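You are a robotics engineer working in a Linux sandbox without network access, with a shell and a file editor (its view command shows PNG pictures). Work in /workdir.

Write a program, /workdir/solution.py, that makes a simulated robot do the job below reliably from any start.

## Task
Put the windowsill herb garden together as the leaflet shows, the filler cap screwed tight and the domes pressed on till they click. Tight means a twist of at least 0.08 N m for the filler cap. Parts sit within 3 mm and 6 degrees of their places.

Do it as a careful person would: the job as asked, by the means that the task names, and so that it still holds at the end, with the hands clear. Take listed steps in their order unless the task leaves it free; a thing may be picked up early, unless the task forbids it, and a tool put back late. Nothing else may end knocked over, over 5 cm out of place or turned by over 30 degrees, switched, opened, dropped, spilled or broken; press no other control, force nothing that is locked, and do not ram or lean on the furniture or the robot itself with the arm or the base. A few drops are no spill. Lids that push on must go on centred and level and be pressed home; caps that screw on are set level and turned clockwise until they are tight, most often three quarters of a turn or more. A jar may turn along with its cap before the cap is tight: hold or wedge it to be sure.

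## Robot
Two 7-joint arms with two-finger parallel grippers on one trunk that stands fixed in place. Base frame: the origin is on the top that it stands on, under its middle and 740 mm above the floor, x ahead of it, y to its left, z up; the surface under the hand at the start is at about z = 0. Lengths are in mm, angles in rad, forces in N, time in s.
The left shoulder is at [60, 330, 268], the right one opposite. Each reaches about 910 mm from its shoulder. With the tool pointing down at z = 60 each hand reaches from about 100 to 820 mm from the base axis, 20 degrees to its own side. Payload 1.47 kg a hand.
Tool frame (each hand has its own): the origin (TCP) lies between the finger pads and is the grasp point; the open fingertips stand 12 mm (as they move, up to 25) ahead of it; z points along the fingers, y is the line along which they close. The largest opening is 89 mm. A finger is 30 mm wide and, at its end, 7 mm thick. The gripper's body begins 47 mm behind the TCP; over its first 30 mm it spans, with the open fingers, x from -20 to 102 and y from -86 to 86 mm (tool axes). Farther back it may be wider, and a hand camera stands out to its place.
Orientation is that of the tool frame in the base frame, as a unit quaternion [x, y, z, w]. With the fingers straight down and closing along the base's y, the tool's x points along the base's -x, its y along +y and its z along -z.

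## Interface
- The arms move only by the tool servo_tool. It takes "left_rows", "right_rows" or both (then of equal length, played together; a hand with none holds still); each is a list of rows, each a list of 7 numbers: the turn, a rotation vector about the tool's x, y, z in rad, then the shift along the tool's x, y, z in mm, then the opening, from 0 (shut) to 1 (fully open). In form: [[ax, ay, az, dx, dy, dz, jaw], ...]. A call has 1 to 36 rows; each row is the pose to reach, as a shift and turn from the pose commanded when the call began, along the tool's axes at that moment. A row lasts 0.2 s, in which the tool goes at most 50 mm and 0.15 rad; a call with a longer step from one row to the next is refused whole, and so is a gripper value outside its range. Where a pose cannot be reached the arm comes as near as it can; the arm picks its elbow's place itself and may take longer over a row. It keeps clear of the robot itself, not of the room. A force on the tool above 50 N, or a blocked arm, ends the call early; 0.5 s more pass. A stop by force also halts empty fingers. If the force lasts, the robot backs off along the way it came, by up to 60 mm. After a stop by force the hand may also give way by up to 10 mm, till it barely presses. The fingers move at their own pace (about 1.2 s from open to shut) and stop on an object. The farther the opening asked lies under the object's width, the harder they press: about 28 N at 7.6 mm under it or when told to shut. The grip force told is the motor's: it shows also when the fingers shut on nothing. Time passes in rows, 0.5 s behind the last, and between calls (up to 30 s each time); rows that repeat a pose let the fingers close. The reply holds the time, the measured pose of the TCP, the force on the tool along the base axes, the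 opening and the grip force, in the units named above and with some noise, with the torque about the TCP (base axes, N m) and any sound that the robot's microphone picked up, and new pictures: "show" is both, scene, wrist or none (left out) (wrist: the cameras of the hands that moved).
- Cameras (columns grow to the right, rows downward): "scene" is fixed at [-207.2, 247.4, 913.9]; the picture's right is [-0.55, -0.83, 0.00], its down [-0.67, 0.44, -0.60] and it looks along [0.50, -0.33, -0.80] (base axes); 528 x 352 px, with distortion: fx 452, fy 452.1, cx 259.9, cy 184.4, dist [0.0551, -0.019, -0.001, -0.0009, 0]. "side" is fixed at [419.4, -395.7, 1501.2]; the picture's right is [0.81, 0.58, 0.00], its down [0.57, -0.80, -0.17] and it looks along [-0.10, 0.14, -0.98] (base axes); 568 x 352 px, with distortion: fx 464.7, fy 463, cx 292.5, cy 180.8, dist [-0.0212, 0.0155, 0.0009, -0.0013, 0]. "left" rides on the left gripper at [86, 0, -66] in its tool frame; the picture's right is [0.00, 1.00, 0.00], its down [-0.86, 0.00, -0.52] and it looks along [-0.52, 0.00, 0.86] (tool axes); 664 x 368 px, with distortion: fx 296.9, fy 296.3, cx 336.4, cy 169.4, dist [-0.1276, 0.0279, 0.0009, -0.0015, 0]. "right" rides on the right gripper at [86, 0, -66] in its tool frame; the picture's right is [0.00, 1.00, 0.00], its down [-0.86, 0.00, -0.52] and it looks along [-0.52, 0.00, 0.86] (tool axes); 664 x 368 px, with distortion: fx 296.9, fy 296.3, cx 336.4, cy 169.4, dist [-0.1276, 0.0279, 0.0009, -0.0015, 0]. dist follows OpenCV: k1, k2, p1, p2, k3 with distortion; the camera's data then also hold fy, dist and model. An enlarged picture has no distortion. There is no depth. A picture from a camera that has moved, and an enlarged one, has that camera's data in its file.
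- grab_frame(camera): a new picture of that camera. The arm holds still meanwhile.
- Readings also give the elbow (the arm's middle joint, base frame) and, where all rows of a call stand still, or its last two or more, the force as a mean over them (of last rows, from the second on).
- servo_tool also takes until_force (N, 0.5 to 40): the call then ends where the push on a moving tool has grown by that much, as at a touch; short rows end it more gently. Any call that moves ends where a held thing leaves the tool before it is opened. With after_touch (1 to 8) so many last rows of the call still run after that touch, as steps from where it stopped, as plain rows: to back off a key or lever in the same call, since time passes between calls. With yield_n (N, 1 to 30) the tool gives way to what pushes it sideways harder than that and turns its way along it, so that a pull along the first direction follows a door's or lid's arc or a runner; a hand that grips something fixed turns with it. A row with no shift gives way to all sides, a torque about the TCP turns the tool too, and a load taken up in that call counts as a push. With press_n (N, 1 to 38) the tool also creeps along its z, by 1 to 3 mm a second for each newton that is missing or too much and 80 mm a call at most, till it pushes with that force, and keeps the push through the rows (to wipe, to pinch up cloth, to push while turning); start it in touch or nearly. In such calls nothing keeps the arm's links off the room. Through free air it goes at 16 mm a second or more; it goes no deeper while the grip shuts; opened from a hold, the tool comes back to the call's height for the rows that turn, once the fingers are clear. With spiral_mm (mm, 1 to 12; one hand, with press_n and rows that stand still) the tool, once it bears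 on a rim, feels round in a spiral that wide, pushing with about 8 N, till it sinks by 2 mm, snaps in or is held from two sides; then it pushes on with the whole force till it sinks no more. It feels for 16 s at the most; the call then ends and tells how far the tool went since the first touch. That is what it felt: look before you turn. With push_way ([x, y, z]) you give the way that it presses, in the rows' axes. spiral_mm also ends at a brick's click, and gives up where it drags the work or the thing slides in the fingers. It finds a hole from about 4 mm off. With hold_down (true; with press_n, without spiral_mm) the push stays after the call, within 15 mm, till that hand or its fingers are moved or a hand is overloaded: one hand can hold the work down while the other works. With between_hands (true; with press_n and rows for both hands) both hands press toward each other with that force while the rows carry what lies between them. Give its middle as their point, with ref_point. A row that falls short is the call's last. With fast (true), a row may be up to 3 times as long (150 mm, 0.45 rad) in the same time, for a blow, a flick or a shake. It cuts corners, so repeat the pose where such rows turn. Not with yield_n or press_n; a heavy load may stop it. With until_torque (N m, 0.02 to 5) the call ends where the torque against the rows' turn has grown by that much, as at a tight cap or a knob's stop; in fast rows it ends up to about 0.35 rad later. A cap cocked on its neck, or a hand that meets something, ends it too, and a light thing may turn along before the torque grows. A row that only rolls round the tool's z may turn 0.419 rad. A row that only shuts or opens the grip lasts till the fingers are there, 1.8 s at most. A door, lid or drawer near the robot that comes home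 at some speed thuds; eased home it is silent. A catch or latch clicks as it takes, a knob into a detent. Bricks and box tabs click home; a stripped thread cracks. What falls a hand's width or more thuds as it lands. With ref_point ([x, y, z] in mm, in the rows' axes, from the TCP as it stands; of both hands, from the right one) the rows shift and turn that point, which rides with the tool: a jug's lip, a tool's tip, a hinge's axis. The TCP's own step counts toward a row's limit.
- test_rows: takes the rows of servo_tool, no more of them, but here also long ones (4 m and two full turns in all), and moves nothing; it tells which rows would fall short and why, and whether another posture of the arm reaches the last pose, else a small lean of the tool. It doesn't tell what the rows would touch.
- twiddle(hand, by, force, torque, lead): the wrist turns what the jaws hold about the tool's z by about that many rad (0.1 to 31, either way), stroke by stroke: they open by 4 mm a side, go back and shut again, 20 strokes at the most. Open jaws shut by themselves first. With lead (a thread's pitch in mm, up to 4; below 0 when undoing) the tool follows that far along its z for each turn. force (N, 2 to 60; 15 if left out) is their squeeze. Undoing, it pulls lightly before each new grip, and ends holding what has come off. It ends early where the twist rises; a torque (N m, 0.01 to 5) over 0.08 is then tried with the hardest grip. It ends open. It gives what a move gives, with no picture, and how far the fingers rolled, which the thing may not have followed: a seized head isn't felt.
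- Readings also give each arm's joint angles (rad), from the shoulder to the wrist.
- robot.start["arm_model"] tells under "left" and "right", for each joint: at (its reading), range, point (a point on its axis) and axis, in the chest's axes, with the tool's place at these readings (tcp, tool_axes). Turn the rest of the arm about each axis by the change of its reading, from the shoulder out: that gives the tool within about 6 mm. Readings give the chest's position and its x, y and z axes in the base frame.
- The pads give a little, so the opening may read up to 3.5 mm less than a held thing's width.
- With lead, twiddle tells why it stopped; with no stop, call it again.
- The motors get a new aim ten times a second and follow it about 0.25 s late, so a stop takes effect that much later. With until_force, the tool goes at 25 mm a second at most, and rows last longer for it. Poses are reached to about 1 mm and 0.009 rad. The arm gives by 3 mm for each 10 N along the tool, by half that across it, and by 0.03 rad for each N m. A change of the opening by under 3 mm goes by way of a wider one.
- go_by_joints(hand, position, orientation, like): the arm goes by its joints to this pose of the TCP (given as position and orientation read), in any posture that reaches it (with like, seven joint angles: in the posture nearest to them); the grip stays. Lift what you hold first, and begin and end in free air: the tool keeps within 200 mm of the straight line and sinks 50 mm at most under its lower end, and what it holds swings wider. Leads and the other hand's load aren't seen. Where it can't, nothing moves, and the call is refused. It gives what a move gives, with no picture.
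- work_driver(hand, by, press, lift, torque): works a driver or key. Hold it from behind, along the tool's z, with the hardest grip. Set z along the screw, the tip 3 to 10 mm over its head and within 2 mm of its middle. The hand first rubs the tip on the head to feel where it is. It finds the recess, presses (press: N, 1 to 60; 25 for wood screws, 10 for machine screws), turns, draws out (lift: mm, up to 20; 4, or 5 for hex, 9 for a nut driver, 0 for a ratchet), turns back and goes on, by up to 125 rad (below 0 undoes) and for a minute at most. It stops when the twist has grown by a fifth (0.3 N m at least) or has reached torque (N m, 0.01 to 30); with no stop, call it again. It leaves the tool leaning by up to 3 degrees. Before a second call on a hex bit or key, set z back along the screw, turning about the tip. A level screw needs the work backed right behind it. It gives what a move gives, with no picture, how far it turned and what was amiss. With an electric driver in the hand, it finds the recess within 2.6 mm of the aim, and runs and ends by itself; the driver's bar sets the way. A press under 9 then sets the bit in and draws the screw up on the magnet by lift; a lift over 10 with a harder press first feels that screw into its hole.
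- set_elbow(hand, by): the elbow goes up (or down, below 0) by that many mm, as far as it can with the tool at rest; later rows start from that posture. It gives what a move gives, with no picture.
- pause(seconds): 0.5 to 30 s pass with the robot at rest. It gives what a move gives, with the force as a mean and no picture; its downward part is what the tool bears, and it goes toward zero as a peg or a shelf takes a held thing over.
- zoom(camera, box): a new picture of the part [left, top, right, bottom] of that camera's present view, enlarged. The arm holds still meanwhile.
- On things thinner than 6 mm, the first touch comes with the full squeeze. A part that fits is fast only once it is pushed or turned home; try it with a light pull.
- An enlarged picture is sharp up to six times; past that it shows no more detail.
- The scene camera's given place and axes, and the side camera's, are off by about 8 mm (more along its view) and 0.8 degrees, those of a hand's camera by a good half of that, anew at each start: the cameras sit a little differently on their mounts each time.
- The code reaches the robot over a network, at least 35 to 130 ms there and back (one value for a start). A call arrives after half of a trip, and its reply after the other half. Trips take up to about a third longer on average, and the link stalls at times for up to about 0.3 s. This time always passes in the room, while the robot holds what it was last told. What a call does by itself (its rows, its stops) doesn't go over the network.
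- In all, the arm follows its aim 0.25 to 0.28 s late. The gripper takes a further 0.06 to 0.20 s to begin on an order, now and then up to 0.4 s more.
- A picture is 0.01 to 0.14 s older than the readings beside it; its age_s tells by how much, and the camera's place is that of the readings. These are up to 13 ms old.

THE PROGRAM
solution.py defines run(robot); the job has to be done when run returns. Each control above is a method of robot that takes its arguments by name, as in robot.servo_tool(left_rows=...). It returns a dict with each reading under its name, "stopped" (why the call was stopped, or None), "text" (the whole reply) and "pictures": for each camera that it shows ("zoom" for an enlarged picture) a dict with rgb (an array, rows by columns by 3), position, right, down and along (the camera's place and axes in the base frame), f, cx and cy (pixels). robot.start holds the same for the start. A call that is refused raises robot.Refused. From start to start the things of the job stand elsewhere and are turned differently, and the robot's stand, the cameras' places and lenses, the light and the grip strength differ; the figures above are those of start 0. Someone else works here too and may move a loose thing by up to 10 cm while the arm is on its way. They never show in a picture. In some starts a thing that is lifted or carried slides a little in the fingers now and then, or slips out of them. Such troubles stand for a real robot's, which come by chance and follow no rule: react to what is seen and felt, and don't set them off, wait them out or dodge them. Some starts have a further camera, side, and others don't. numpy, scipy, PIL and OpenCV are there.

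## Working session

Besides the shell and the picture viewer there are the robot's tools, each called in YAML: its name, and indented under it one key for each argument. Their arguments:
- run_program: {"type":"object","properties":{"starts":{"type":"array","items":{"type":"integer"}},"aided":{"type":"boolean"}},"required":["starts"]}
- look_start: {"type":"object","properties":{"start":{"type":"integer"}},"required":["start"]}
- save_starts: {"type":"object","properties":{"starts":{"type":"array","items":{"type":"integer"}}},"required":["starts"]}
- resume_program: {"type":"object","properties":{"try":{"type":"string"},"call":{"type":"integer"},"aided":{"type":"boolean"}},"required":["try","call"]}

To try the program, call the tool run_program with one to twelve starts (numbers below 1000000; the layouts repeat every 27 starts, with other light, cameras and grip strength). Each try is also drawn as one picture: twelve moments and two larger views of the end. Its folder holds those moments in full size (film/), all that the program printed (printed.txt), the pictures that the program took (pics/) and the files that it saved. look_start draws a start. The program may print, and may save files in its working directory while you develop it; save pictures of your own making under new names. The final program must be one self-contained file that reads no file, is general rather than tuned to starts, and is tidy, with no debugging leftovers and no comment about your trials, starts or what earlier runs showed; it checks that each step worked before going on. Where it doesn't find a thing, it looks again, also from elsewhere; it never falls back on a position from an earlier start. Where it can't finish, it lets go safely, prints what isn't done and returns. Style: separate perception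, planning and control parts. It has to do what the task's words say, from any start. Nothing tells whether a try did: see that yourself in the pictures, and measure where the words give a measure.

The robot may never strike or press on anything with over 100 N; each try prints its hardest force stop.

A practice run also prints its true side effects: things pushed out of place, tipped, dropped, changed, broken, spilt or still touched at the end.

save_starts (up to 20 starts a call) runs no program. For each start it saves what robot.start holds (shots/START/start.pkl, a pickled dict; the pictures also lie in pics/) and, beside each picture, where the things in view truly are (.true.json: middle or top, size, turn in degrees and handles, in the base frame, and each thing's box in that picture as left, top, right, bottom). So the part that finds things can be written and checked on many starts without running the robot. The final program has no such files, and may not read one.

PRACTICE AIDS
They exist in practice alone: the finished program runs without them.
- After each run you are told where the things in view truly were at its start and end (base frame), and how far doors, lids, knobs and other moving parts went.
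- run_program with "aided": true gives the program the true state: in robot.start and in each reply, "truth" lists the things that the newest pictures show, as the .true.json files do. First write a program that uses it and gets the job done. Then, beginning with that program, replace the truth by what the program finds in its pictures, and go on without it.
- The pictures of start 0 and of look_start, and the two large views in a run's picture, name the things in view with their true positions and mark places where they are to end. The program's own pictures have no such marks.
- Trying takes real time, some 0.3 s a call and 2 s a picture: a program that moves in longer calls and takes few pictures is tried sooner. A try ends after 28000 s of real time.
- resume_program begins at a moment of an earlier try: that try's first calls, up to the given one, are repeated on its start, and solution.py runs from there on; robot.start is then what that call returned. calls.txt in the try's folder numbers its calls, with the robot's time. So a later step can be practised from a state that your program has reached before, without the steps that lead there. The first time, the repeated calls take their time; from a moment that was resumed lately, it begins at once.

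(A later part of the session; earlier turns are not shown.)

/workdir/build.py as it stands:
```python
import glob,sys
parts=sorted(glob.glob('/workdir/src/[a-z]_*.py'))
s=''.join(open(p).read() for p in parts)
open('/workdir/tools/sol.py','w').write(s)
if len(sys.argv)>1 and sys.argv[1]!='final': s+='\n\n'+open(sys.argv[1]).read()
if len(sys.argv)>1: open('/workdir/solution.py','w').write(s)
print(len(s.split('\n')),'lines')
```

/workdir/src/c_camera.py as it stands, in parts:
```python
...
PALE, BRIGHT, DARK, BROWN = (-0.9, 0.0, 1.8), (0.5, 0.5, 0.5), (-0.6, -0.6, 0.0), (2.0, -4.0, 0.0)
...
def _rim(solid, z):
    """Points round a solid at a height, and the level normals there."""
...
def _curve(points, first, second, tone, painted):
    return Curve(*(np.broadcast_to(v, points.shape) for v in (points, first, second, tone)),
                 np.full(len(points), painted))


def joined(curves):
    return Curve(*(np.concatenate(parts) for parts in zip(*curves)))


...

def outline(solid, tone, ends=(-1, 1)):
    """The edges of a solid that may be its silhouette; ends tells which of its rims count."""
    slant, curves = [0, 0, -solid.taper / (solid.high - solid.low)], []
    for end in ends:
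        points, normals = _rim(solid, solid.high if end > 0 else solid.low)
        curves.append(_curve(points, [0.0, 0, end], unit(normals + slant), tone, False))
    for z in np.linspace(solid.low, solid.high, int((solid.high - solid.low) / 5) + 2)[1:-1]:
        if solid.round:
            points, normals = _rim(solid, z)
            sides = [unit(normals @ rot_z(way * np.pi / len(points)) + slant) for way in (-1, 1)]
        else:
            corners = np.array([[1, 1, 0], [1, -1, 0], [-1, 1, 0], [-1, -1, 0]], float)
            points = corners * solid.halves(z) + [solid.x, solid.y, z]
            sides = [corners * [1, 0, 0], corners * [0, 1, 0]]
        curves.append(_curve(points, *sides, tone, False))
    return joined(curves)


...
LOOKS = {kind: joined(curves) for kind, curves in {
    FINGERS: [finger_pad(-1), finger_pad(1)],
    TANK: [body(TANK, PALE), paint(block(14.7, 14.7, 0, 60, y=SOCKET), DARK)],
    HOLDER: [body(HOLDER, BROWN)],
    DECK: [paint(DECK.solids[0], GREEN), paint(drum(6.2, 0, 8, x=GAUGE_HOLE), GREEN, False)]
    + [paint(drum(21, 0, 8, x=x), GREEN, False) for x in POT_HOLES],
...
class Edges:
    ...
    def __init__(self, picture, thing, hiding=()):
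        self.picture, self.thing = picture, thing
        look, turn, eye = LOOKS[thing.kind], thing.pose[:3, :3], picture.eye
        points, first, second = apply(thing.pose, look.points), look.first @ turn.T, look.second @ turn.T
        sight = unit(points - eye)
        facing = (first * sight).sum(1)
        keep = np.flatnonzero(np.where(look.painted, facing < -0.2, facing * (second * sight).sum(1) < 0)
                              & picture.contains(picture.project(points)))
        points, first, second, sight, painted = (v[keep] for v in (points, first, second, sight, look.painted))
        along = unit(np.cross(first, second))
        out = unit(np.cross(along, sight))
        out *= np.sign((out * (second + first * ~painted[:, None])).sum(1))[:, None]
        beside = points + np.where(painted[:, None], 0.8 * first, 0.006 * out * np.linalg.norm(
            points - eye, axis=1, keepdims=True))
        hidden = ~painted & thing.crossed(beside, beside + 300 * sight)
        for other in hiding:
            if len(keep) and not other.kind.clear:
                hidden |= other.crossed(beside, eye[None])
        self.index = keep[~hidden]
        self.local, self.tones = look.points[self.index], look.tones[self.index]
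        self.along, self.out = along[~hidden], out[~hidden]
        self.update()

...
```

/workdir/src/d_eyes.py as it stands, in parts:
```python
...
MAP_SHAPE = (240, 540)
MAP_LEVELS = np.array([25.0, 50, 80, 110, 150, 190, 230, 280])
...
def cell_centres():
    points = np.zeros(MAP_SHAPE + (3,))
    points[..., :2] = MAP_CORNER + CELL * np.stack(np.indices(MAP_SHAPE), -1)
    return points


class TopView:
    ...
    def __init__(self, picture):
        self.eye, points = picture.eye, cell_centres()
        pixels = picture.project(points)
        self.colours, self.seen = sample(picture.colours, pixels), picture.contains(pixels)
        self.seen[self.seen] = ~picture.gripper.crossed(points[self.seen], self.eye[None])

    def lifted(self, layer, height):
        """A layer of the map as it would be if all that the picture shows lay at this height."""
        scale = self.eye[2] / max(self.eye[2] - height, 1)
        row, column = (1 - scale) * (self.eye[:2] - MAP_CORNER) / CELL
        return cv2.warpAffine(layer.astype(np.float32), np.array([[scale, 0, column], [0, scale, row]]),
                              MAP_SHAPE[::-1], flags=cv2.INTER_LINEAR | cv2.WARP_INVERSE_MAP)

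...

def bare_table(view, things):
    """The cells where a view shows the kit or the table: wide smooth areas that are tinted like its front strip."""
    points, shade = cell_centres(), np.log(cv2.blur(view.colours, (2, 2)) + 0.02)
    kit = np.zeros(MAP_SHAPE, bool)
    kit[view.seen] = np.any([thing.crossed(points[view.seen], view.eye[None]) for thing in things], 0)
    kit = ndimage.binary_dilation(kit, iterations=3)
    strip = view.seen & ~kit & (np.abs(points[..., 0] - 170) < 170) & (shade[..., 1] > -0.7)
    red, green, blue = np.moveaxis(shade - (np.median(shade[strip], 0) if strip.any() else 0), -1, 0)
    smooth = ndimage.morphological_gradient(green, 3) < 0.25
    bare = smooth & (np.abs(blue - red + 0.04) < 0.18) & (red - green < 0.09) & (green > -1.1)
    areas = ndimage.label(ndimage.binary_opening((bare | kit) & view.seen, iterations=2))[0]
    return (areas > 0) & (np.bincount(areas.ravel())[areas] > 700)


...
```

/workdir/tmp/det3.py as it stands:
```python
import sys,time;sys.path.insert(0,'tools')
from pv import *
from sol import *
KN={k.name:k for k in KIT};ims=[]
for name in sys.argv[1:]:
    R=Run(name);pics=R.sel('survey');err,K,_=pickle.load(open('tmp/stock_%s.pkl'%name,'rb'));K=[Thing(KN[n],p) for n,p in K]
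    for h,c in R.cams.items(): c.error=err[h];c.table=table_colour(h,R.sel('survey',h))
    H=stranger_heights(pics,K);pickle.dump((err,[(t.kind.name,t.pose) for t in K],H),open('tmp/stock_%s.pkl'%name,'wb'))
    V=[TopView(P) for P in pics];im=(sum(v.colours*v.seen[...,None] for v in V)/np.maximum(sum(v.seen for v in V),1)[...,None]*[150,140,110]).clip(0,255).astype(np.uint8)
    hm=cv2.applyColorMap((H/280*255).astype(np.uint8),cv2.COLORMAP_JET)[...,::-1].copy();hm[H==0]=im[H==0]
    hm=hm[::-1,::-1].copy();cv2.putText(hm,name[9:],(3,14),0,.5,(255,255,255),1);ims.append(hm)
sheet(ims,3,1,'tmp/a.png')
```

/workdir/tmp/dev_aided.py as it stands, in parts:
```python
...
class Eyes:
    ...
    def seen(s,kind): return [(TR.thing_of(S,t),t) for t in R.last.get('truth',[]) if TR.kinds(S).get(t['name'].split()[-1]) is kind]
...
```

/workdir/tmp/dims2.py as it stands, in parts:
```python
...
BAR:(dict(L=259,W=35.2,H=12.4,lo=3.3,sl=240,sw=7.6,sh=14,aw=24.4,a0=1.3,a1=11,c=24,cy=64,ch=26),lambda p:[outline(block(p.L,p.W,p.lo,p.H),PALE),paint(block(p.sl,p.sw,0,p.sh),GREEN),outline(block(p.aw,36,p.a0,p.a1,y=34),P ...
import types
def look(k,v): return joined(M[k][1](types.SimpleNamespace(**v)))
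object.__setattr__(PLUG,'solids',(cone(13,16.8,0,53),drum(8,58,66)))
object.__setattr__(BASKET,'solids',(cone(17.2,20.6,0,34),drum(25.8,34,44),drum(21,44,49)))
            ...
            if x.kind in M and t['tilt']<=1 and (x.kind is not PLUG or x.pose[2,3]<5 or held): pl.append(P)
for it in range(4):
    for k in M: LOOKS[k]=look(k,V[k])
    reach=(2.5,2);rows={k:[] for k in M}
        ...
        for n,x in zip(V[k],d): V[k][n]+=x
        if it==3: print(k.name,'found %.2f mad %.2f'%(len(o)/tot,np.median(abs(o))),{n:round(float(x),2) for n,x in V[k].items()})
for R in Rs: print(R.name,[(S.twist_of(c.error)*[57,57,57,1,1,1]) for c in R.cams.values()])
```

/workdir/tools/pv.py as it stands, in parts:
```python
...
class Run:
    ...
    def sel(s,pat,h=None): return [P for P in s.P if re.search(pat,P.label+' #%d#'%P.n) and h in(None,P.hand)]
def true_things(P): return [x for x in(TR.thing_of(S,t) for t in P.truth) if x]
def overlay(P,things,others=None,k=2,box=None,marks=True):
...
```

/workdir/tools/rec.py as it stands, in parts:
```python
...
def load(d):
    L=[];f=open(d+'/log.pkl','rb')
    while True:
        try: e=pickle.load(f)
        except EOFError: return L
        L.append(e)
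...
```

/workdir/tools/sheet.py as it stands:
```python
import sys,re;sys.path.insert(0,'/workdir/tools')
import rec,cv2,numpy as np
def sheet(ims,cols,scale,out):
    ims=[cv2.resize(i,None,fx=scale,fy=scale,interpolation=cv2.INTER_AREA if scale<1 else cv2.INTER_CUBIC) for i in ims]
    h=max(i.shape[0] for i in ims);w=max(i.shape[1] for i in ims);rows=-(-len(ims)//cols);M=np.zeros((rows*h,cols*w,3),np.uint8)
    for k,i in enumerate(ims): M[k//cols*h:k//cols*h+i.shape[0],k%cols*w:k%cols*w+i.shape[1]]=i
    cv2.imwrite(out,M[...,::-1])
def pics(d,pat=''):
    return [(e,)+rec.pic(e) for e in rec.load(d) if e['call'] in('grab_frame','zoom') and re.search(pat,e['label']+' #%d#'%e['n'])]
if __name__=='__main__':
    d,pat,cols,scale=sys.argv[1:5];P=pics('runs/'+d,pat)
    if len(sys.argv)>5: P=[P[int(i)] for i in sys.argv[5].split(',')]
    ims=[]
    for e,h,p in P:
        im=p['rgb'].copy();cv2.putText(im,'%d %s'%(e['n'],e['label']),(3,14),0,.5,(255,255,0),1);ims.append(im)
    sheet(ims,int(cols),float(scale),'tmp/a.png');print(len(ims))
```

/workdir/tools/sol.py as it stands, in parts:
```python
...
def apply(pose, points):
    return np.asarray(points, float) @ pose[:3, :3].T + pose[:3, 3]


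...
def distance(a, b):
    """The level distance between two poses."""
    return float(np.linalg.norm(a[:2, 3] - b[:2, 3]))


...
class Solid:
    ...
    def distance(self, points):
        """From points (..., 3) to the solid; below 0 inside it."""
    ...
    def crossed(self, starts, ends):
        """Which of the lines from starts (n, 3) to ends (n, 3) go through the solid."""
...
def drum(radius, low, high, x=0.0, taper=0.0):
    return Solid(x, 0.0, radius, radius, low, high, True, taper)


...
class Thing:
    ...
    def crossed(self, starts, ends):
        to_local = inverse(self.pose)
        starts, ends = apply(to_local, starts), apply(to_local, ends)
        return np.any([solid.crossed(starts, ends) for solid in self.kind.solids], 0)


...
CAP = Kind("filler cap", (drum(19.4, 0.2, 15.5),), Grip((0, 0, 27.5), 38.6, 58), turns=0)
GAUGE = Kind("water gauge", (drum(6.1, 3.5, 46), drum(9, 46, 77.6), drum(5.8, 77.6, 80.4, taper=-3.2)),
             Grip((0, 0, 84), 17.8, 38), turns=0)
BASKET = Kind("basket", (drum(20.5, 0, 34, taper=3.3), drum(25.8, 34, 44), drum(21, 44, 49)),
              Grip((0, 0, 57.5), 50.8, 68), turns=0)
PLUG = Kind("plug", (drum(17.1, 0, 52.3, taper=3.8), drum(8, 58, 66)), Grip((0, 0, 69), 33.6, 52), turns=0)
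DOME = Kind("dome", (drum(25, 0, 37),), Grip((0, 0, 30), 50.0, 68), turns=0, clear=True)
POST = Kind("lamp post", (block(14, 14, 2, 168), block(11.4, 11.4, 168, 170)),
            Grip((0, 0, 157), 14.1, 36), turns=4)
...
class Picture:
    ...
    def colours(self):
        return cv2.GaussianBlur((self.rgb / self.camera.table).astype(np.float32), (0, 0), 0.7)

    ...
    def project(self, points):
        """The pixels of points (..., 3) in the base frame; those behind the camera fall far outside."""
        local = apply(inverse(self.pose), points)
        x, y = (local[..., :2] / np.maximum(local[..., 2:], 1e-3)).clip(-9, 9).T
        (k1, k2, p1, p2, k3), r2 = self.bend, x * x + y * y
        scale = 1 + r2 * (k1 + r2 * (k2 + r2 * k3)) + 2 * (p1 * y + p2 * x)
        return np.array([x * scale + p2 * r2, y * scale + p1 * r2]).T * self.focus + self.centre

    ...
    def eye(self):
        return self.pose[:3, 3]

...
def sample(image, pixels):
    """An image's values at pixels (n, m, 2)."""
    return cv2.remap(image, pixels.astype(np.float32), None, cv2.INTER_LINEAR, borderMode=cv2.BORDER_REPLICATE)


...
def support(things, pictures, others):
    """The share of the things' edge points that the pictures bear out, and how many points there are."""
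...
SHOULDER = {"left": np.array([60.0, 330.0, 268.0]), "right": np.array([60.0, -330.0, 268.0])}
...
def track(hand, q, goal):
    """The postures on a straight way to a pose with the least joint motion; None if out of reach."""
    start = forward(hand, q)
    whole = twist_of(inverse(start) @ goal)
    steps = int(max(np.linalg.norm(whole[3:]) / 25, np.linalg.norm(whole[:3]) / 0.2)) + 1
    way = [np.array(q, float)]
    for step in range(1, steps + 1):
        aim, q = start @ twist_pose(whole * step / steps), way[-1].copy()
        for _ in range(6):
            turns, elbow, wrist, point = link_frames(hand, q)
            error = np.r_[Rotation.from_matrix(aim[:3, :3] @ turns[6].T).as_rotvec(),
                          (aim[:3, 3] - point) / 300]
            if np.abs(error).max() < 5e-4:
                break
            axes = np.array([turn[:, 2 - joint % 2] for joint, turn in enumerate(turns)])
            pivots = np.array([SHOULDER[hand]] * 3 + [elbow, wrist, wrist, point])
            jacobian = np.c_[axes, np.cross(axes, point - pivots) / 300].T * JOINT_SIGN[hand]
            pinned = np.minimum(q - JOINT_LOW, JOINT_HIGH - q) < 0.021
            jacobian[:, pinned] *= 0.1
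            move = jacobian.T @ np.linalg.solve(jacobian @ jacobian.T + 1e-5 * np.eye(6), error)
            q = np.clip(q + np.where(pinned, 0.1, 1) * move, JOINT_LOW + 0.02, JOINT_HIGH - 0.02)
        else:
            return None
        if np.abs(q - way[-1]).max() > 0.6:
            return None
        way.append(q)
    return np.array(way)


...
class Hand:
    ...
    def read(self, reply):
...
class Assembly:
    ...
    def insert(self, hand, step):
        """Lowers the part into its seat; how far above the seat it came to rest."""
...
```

View /workdir/tmp/a.png

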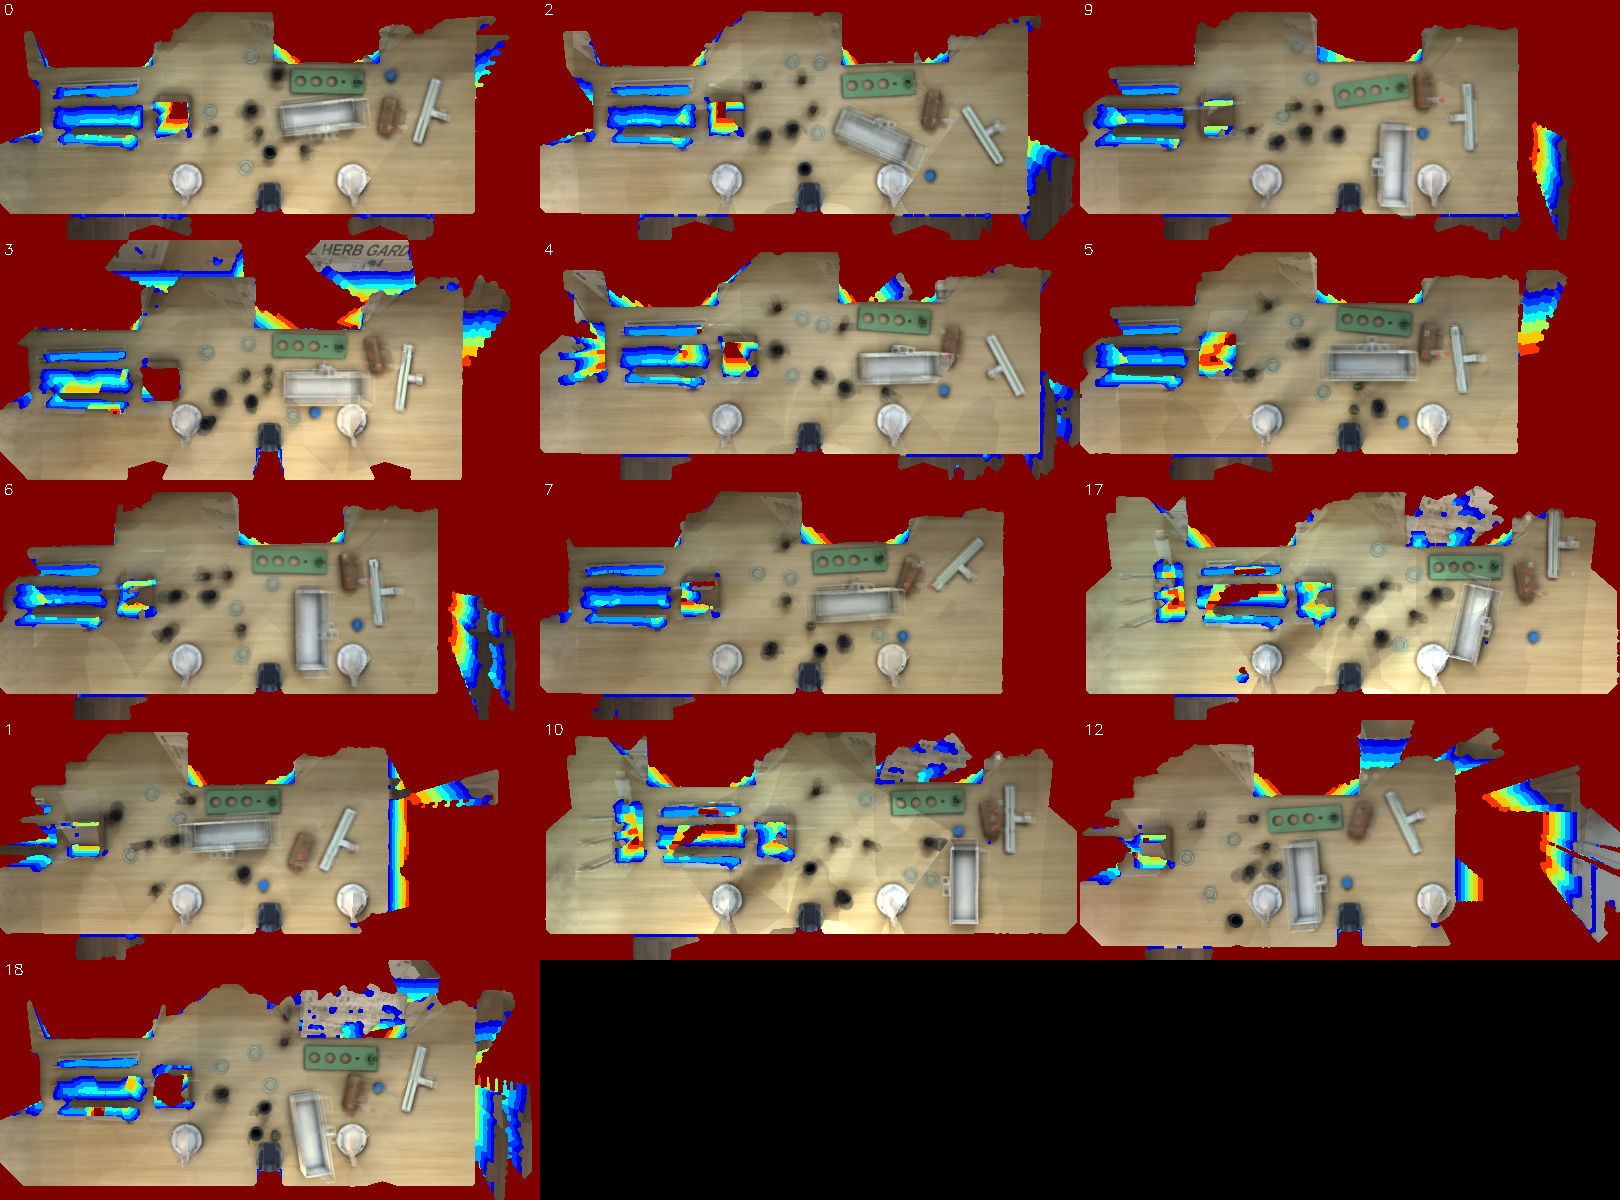

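```bash
cd /workdir && python3 - <<'E'
p='/workdir/src/d_eyes.py';s=open(p).read()
s=s.replace('''        self.seen[self.seen] = ~picture''','''        self.rough = sample(ndimage.morphological_gradient(np.log(picture.colours[..., 1] + 0.1), 5), pixels)
        self.seen[self.seen] = ~picture''')
s=s.replace('''    smooth = ndimage.morphological_gradient(green, 3) < 0.25
    bare = smooth & (''','''    bare = (view.rough < 0.2) & (''').replace("& view.seen, iterations=2))[0]","& view.seen, np.ones((7, 7))))[0]")
open(p,'w').write(s)
E
python3 build.py; python3 tmp/det3.py 011_start0 011_start2 011_start9 011_start3 011_start4 011_start5 011_start6 011_start7 011_start17 009_start1 009_start10 009_start12 009_start18
```

```text
1522 lines
```

View /workdir/tmp/a.png

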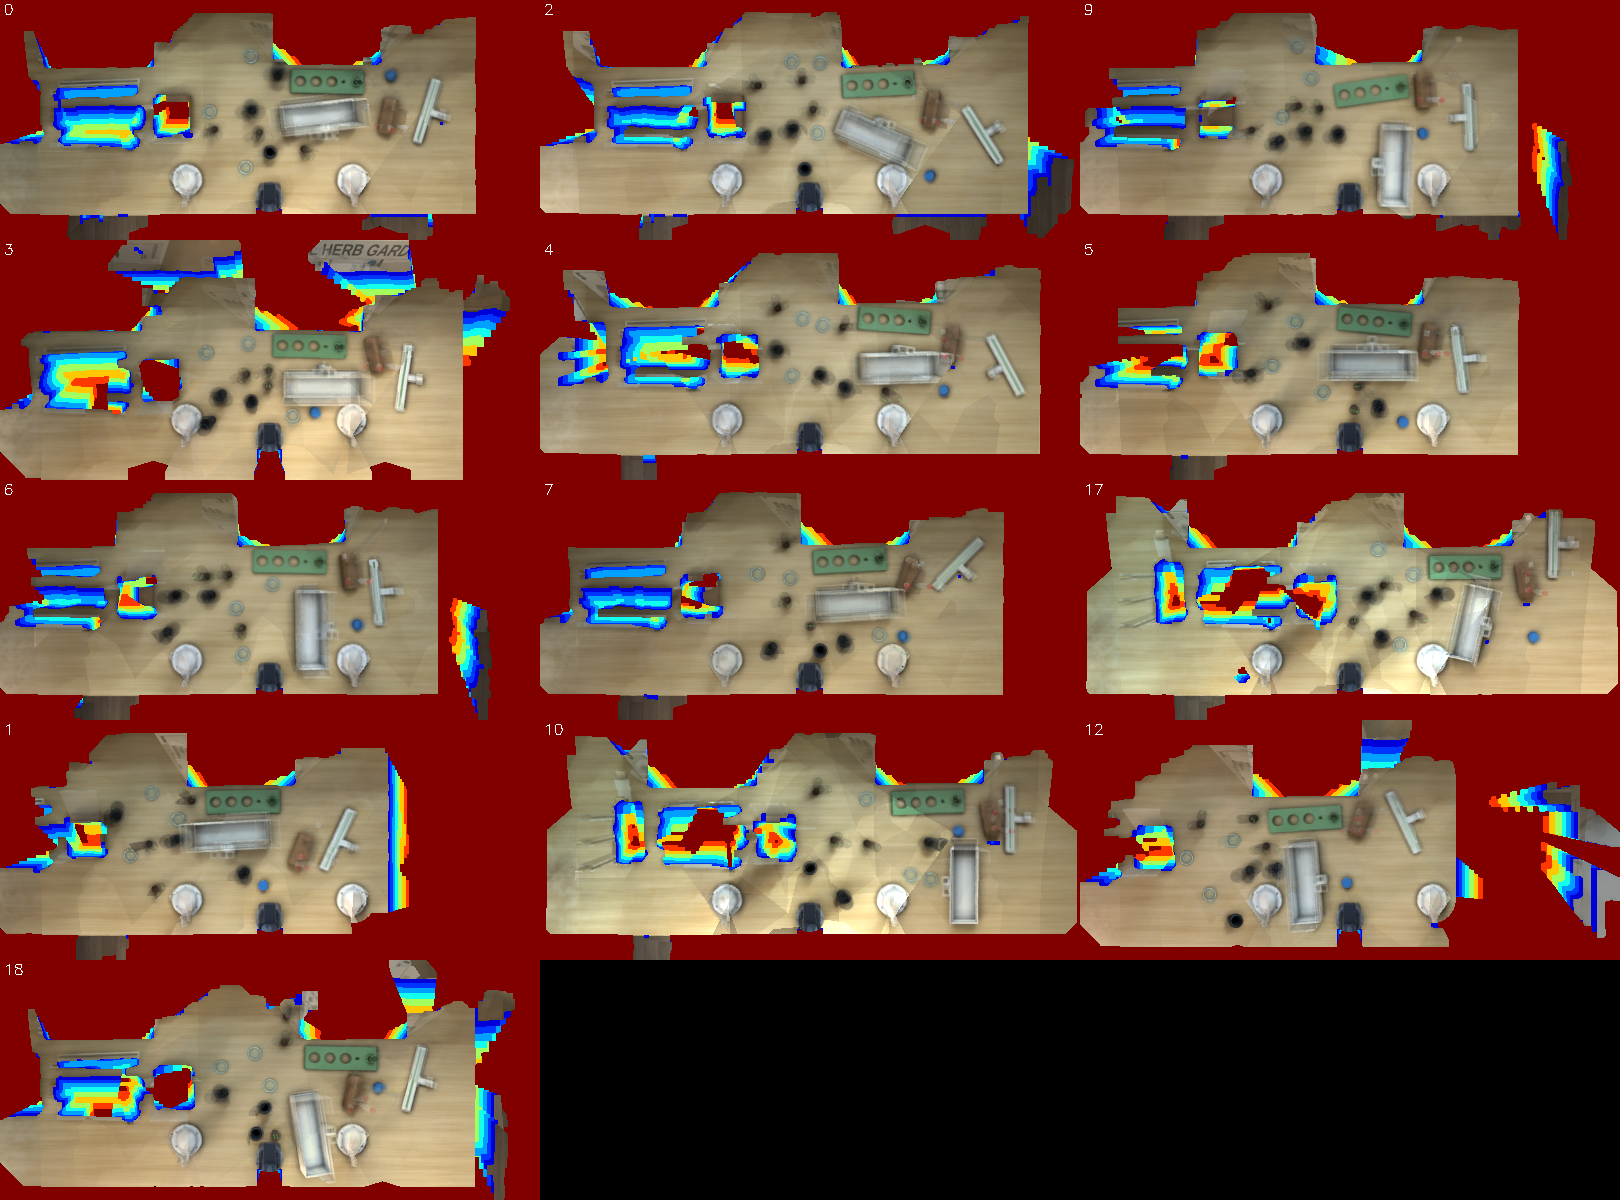

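```bash
cd /workdir && python3 - <<'E'
p='/workdir/src/d_eyes.py';s=open(p).read()
a=s.index('def bare_table')
s=s[:a]+'''def large_areas(mask, least):
    areas = ndimage.label(mask)[0]
    return mask & (np.bincount(areas.ravel())[areas] >= least)


def open_ground(view, things):
    """Where a view shows the kit or the bare table, and where it shows these or something like the floor."""
    points, shade = cell_centres(), np.log(cv2.blur(view.colours, (2, 2)) + 0.02)
    kit = np.zeros(MAP_SHAPE, bool)
    kit[view.seen] = np.any([thing.crossed(points[view.seen], view.eye[None]) for thing in things], 0)
    kit = ndimage.binary_dilation(kit, iterations=3)
    front = view.seen & ~kit & (np.abs(points[..., 0] - 170) < 170) & (shade[..., 1] > -0.7)
    red, green, blue = np.moveaxis(shade - (np.median(shade[front], 0) if front.any() else 0), -1, 0)
    smooth = view.rough < 0.2
    table = kit | smooth & (np.abs(blue - red + 0.04) < 0.18) & (red - green < 0.09) & (green > -1.1)
    floor = smooth & (blue - red < 0.14) & (red - green > 0.03) & (green < -0.3)
    return [large_areas(ndimage.binary_opening(mask & view.seen, np.ones((7, 7))), 700)
            for mask in (table, table | floor)]


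def stranger_heights(pictures, things):
    """How high anything but the kit may stand on each cell: up to the lowest level that a view sees through."""
    heights, points = np.full(MAP_SHAPE, MAP_LEVELS[-1]), cell_centres()
    for view in map(TopView, pictures):
        table, ground = open_ground(view, things)
        for level in np.r_[0, MAP_LEVELS[:-1]]:
            heights[(view.lifted(table if level < 50 else ground, level) > 0.5) & (heights > level)] = level
    for foot, radius in ((SHOULDER["left"], 95), (SHOULDER["right"], 95), (np.zeros(3), 70)):
        heights[np.linalg.norm((points - foot)[..., :2], axis=-1) < radius] = 0    # the robot itself
    heights[points[..., 0] < 0] = 0
    return ndimage.grey_opening(heights * large_areas(heights > 0, 120), 5)
'''
open(p,'w').write(s)
E
python3 build.py; python3 tmp/det3.py 011_start0 011_start2 011_start9 011_start3 011_start4 011_start5 011_start6 011_start7 011_start17 009_start1 009_start10 009_start12 009_start18; python3 -c "
import cv2;i=cv2.imread('tmp/a.png');cv2.imwrite('tmp/a.png',cv2.resize(i,None,fx=.75,fy=.75,interpolation=cv2.INTER_AREA))"
```

```text
1530 lines
```

View /workdir/tmp/a.png

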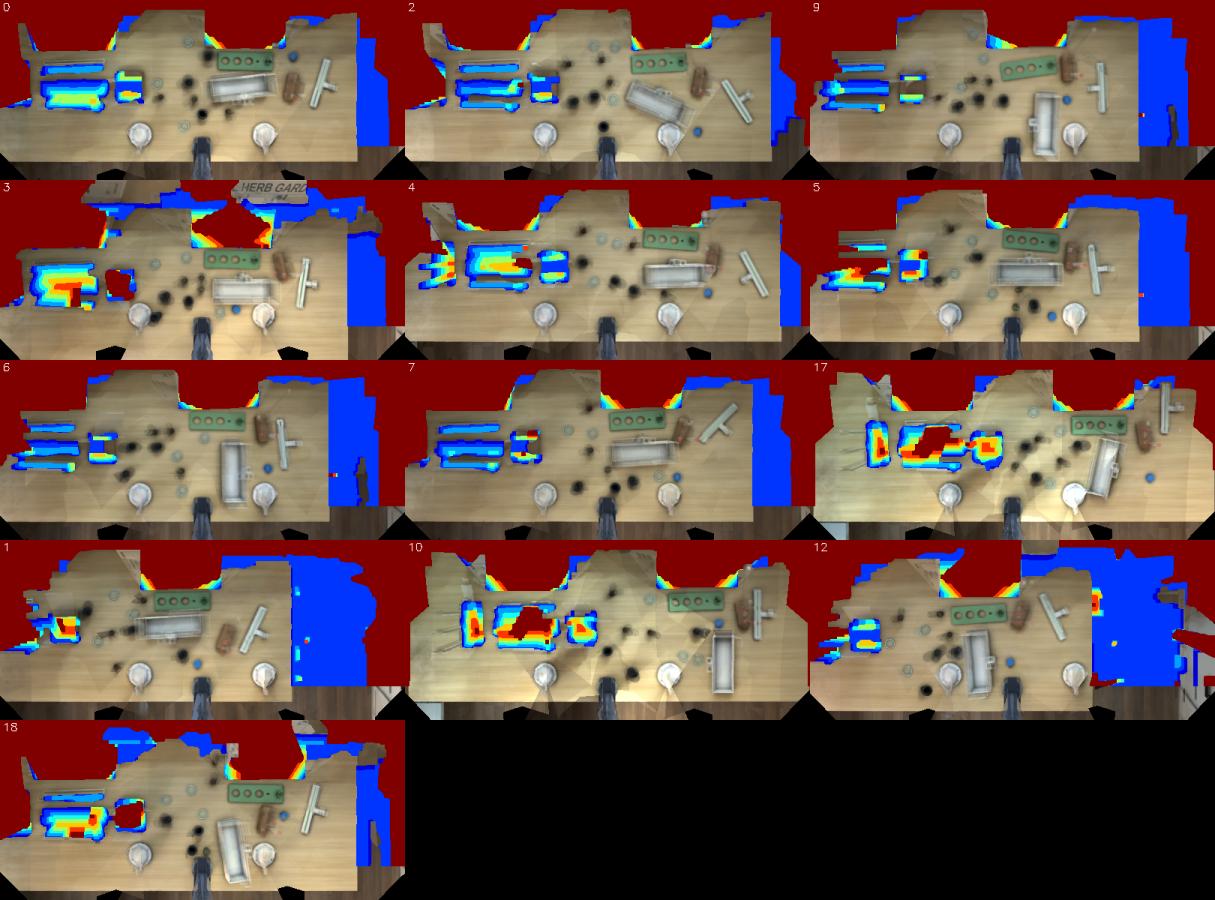

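```bash
cd /workdir && sed -i 's/heights > 0, 120), 5)/heights > 0, 120), 3)/' src/d_eyes.py && python3 build.py && grep -m2 -n "twidd" runs/011_start0/trace.txt | cut -c1-420; grep "twidd" runs/011_start0/trace.txt | tail -1 | cut -c100-600;  grep -h -m1 "left the tool" runs/011_start*/trace.txt | cut -c1-300; grep -m2 "snap" runs/011_start0/trace.txt | cut -c1-330; cat > tmp/seat0.py <<'E'
import sys,time;sys.path.insert(0,'tools')
from pv import *
from sol import *
R=Run(sys.argv[1]);ims=[]
for k in(CAP,GAUGE,BASKET,PLUG,DOME,POST):
    Ps=R.sel('put_in '+k.name)
    for P in (Ps[-2],Ps[-1]):
        T=true_things(P);t=min([x for x in T if x.kind is k],key=lambda x:distance(x.pose,P.tool))
        c=P.project(apply(t.pose,[[0,0,k.height/2]]))[0];c=np.clip(c,[100,75],[564,293])
        ims.append(overlay(P,T,k=2,box=[c[0]-100,c[1]-75,c[0]+100,c[1]+75]));print(k.name,'%.2f %d'%support([t],[P],T),end='; ')
sheet(ims,4,1,'tmp/a.png')
E
python3 tmp/seat0.py 011_start2
```

```text
1530 lines
93:81 twidd r 119.8 [309.2, -76.6, 91.7] F [-0.6, 0.0, -0.2] T [-0.02, 0.05, 0.01] gap 57.2  {'by': 0.7000000000000001, 'force': 20, 'torque': 0.15, 'lead': 3} ['fingers rolled: 0.698', 'strokes: 2']
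100:87 twidd r 141.7 [309.2, -77.5, 90.9] F [1.5, 0.3, 0.5] T [0.01, -0.03, 0.02] gap 57.2  {'by': 1.9, 'force': 20, 'torque': 0.15, 'lead': 3} ['fingers rolled: 1.902', 'strokes: 3']
1.9, 'force': 20, 'torque': 0.15, 'lead': 3} ['fingers rolled: 1.1', 'strokes: 3', 'stopped: the twist at the wrist rose to the torque asked for']
166 servo r 272.0 [240.6, -37.7, 91.9] F [-0.1, -0.4, 0.5] T [-0.01, 0.01, 0.01] gap 0.1 rows4 [0.0, 0.0, 0.0, 0.0, 0.0, -35.0, 0.0]  ['stopped in row 4 (right hand): the held thing left the tool; the commanded pose is now the measured one']
389 servo l 583.4 [400.7, 208.7, 65.0] F [0.1, -0.4, -0.7] T [0.01, 0.0, 0.01] gap 0.2 rows4 [0.0, 0.0, 0.0, 0.0, 0.0, -35.0, 0.0]  ['stopped in row 4 (left hand): the held thing left the tool; the commanded pose is now the measured one']
335 servo r 527.9 [320.5, -175.8, 100.1] F [0.3, -0.5, -0.1] T [0.02, -0.02, -0.02] gap 50.0 rows8 [0.01, 0.0, -0.0, 0.09, -0.42, 13.3, 0.0] {'until_force': 3} ['heard: snap', "stopped in row 8 (right hand): the force on the tool changed by as much as was asked; the commanded pose now lies on the row's line, as far along as t"]
373 servo l 578.6 [325.9, -238.1, 100.0] F [-0.2, 1.4, 0.6] T [0.03, 0.02, 0.02] gap 50.3 rows8 [0.0, 0.0, 0.0, 0.66, -0.79, 13.1, 0.0] {'until_force': 3} ['heard: snap', "stopped in row 8 (left hand): the force on the tool changed by as much as was asked; the commanded pose now lies on the row's line, as far along as th"]
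filler cap 0.82 33; filler cap 1.00 37; water gauge 0.63 46; water gauge 0.85 26; basket 0.76 62; basket 0.94 34; plug 0.42 38; plug 0.00 27; dome 0.29 86; dome 0.89 97; lamp post 0.69 70; lamp post 0.67 89; 
```

View /workdir/tmp/a.png

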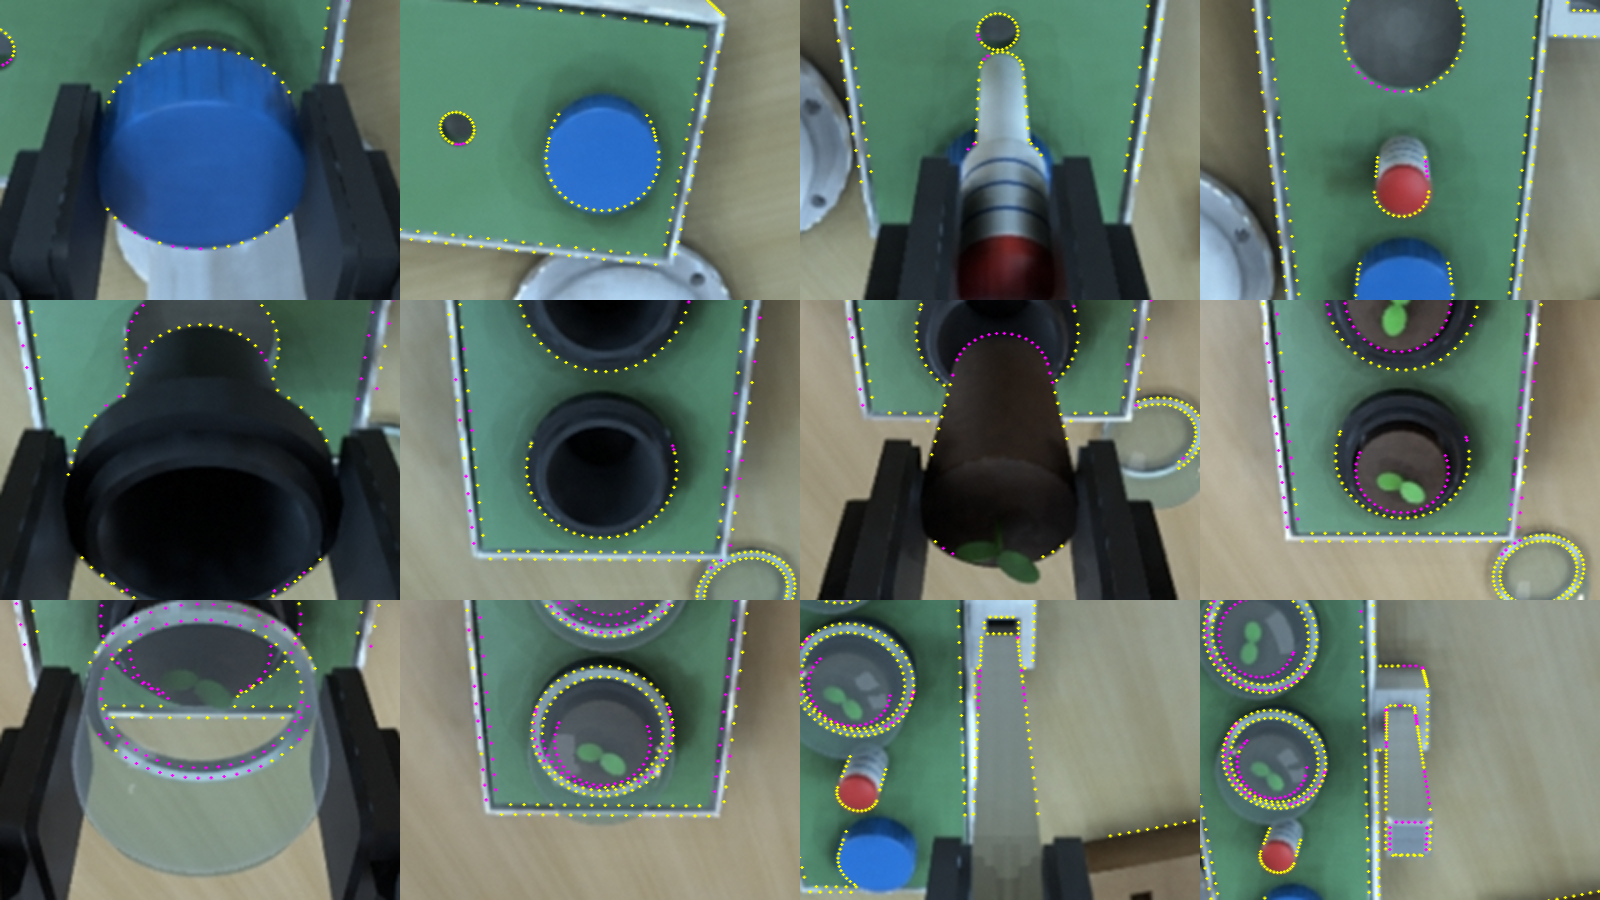

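```bash
cd /workdir && python3 - <<'E'
import re
p='/workdir/src/c_camera.py';s=open(p).read()
s=s.replace('''def outline(solid, tone, ends=(-1, 1)):''','''def bore(solid, tone):
    """The rims of a hole of this shape that may be its silhouette."""
    rims = [(_rim(solid, z), end) for z, end in ((solid.low, -1), (solid.high, 1))]
    return joined([_curve(points, [0.0, 0, end], -normals, tone, False) for (points, normals), end in rims])


def outline(solid, tone, ends=(-1, 1)):''')
s=s.replace('''        hidden = ~painted & thing.crossed(beside, beside + 300 * sight)
        for other in hiding:
            if len(keep) and not other.kind.clear:
                hidden |= other.crossed(beside, eye[None])
''','''        hidden = ~painted & thing.crossed(beside, beside + 300 * sight) & (not thing.kind.clear)
        for other in hiding:
            if len(keep) and not other.kind.clear:
                hidden |= other.crossed(beside if other is thing else points - 2 * sight, eye[None])
''')
open(p,'w').write(s)
E
python3 build.py
python3 - <<'E'
import sys;sys.path.insert(0,'/workdir/tools')
import rec
L=rec.load('/workdir/runs/011_start0')
for e in L:
    r=e['reply']
    if e['call']=='twiddle' and 'rose' in r['text'] or 'snap' in r.get('text','') and e['n']<340 or 'left the tool' in r.get('text',''): print({k:str(v)[:70] for k,v in r.items() if not k.startswith(('left_','right_','chest','text','truth'))})
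E
python3 - <<'E'
s=open('/workdir/tmp/dims2.py').read()
a=s.index('M={');b=s.index('import types')
s=s[:a]+'''M={DOME:(dict(ro=26,ri=22.2,z0=0.5,z1=4,zi0=.5,zi1=4),lambda p:[outline(drum(p.ro,p.z0,p.z1),PALE),bore(drum(p.ri,p.zi0,p.zi1),PALE)])}
'''+s[b:]
s='\n'.join(l for l in s.split('\n') if not l.startswith(('object.__set','for R in Rs: print')))
s=s.replace("range(4):\n    for k in M: LOOKS","range(6):\n    for k in M: LOOKS").replace("if it==3","if it>3")
open('/workdir/tmp/dims3.py','w').write(s)
E
python3 tmp/dims3.py 011_start0 011_start2 011_start3 011_start6
```

```text
1536 lines
{'stopped': 'the twist at the wrist rose to the torque asked for', 'time': '225.2', 'fingers rolled': '1.1', 'strokes': '3', 'pictures': '{}'}
{'stopped': 'stopped in row 8 (right hand): the force on the tool changed by as muc', 'time': '527.9', "right joints allow a turn about the tool's z of": '[1.92, -5.934]', 'heard': 'snap', 'stopped in row 8 (right hand)': 'the force on the tool changed by as much as was asked; the commanded p', 'pictures': '{}'}
dome found 0.85 mad 0.34 {'ro': 25.8, 'ri': 22.44, 'z0': 3.48, 'z1': 4.65, 'zi0': 3.7, 'zi1': 4.77}
dome found 0.85 mad 0.34 {'ro': 25.8, 'ri': 22.44, 'z0': 3.48, 'z1': 4.65, 'zi0': 3.71, 'zi1': 4.77}
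```

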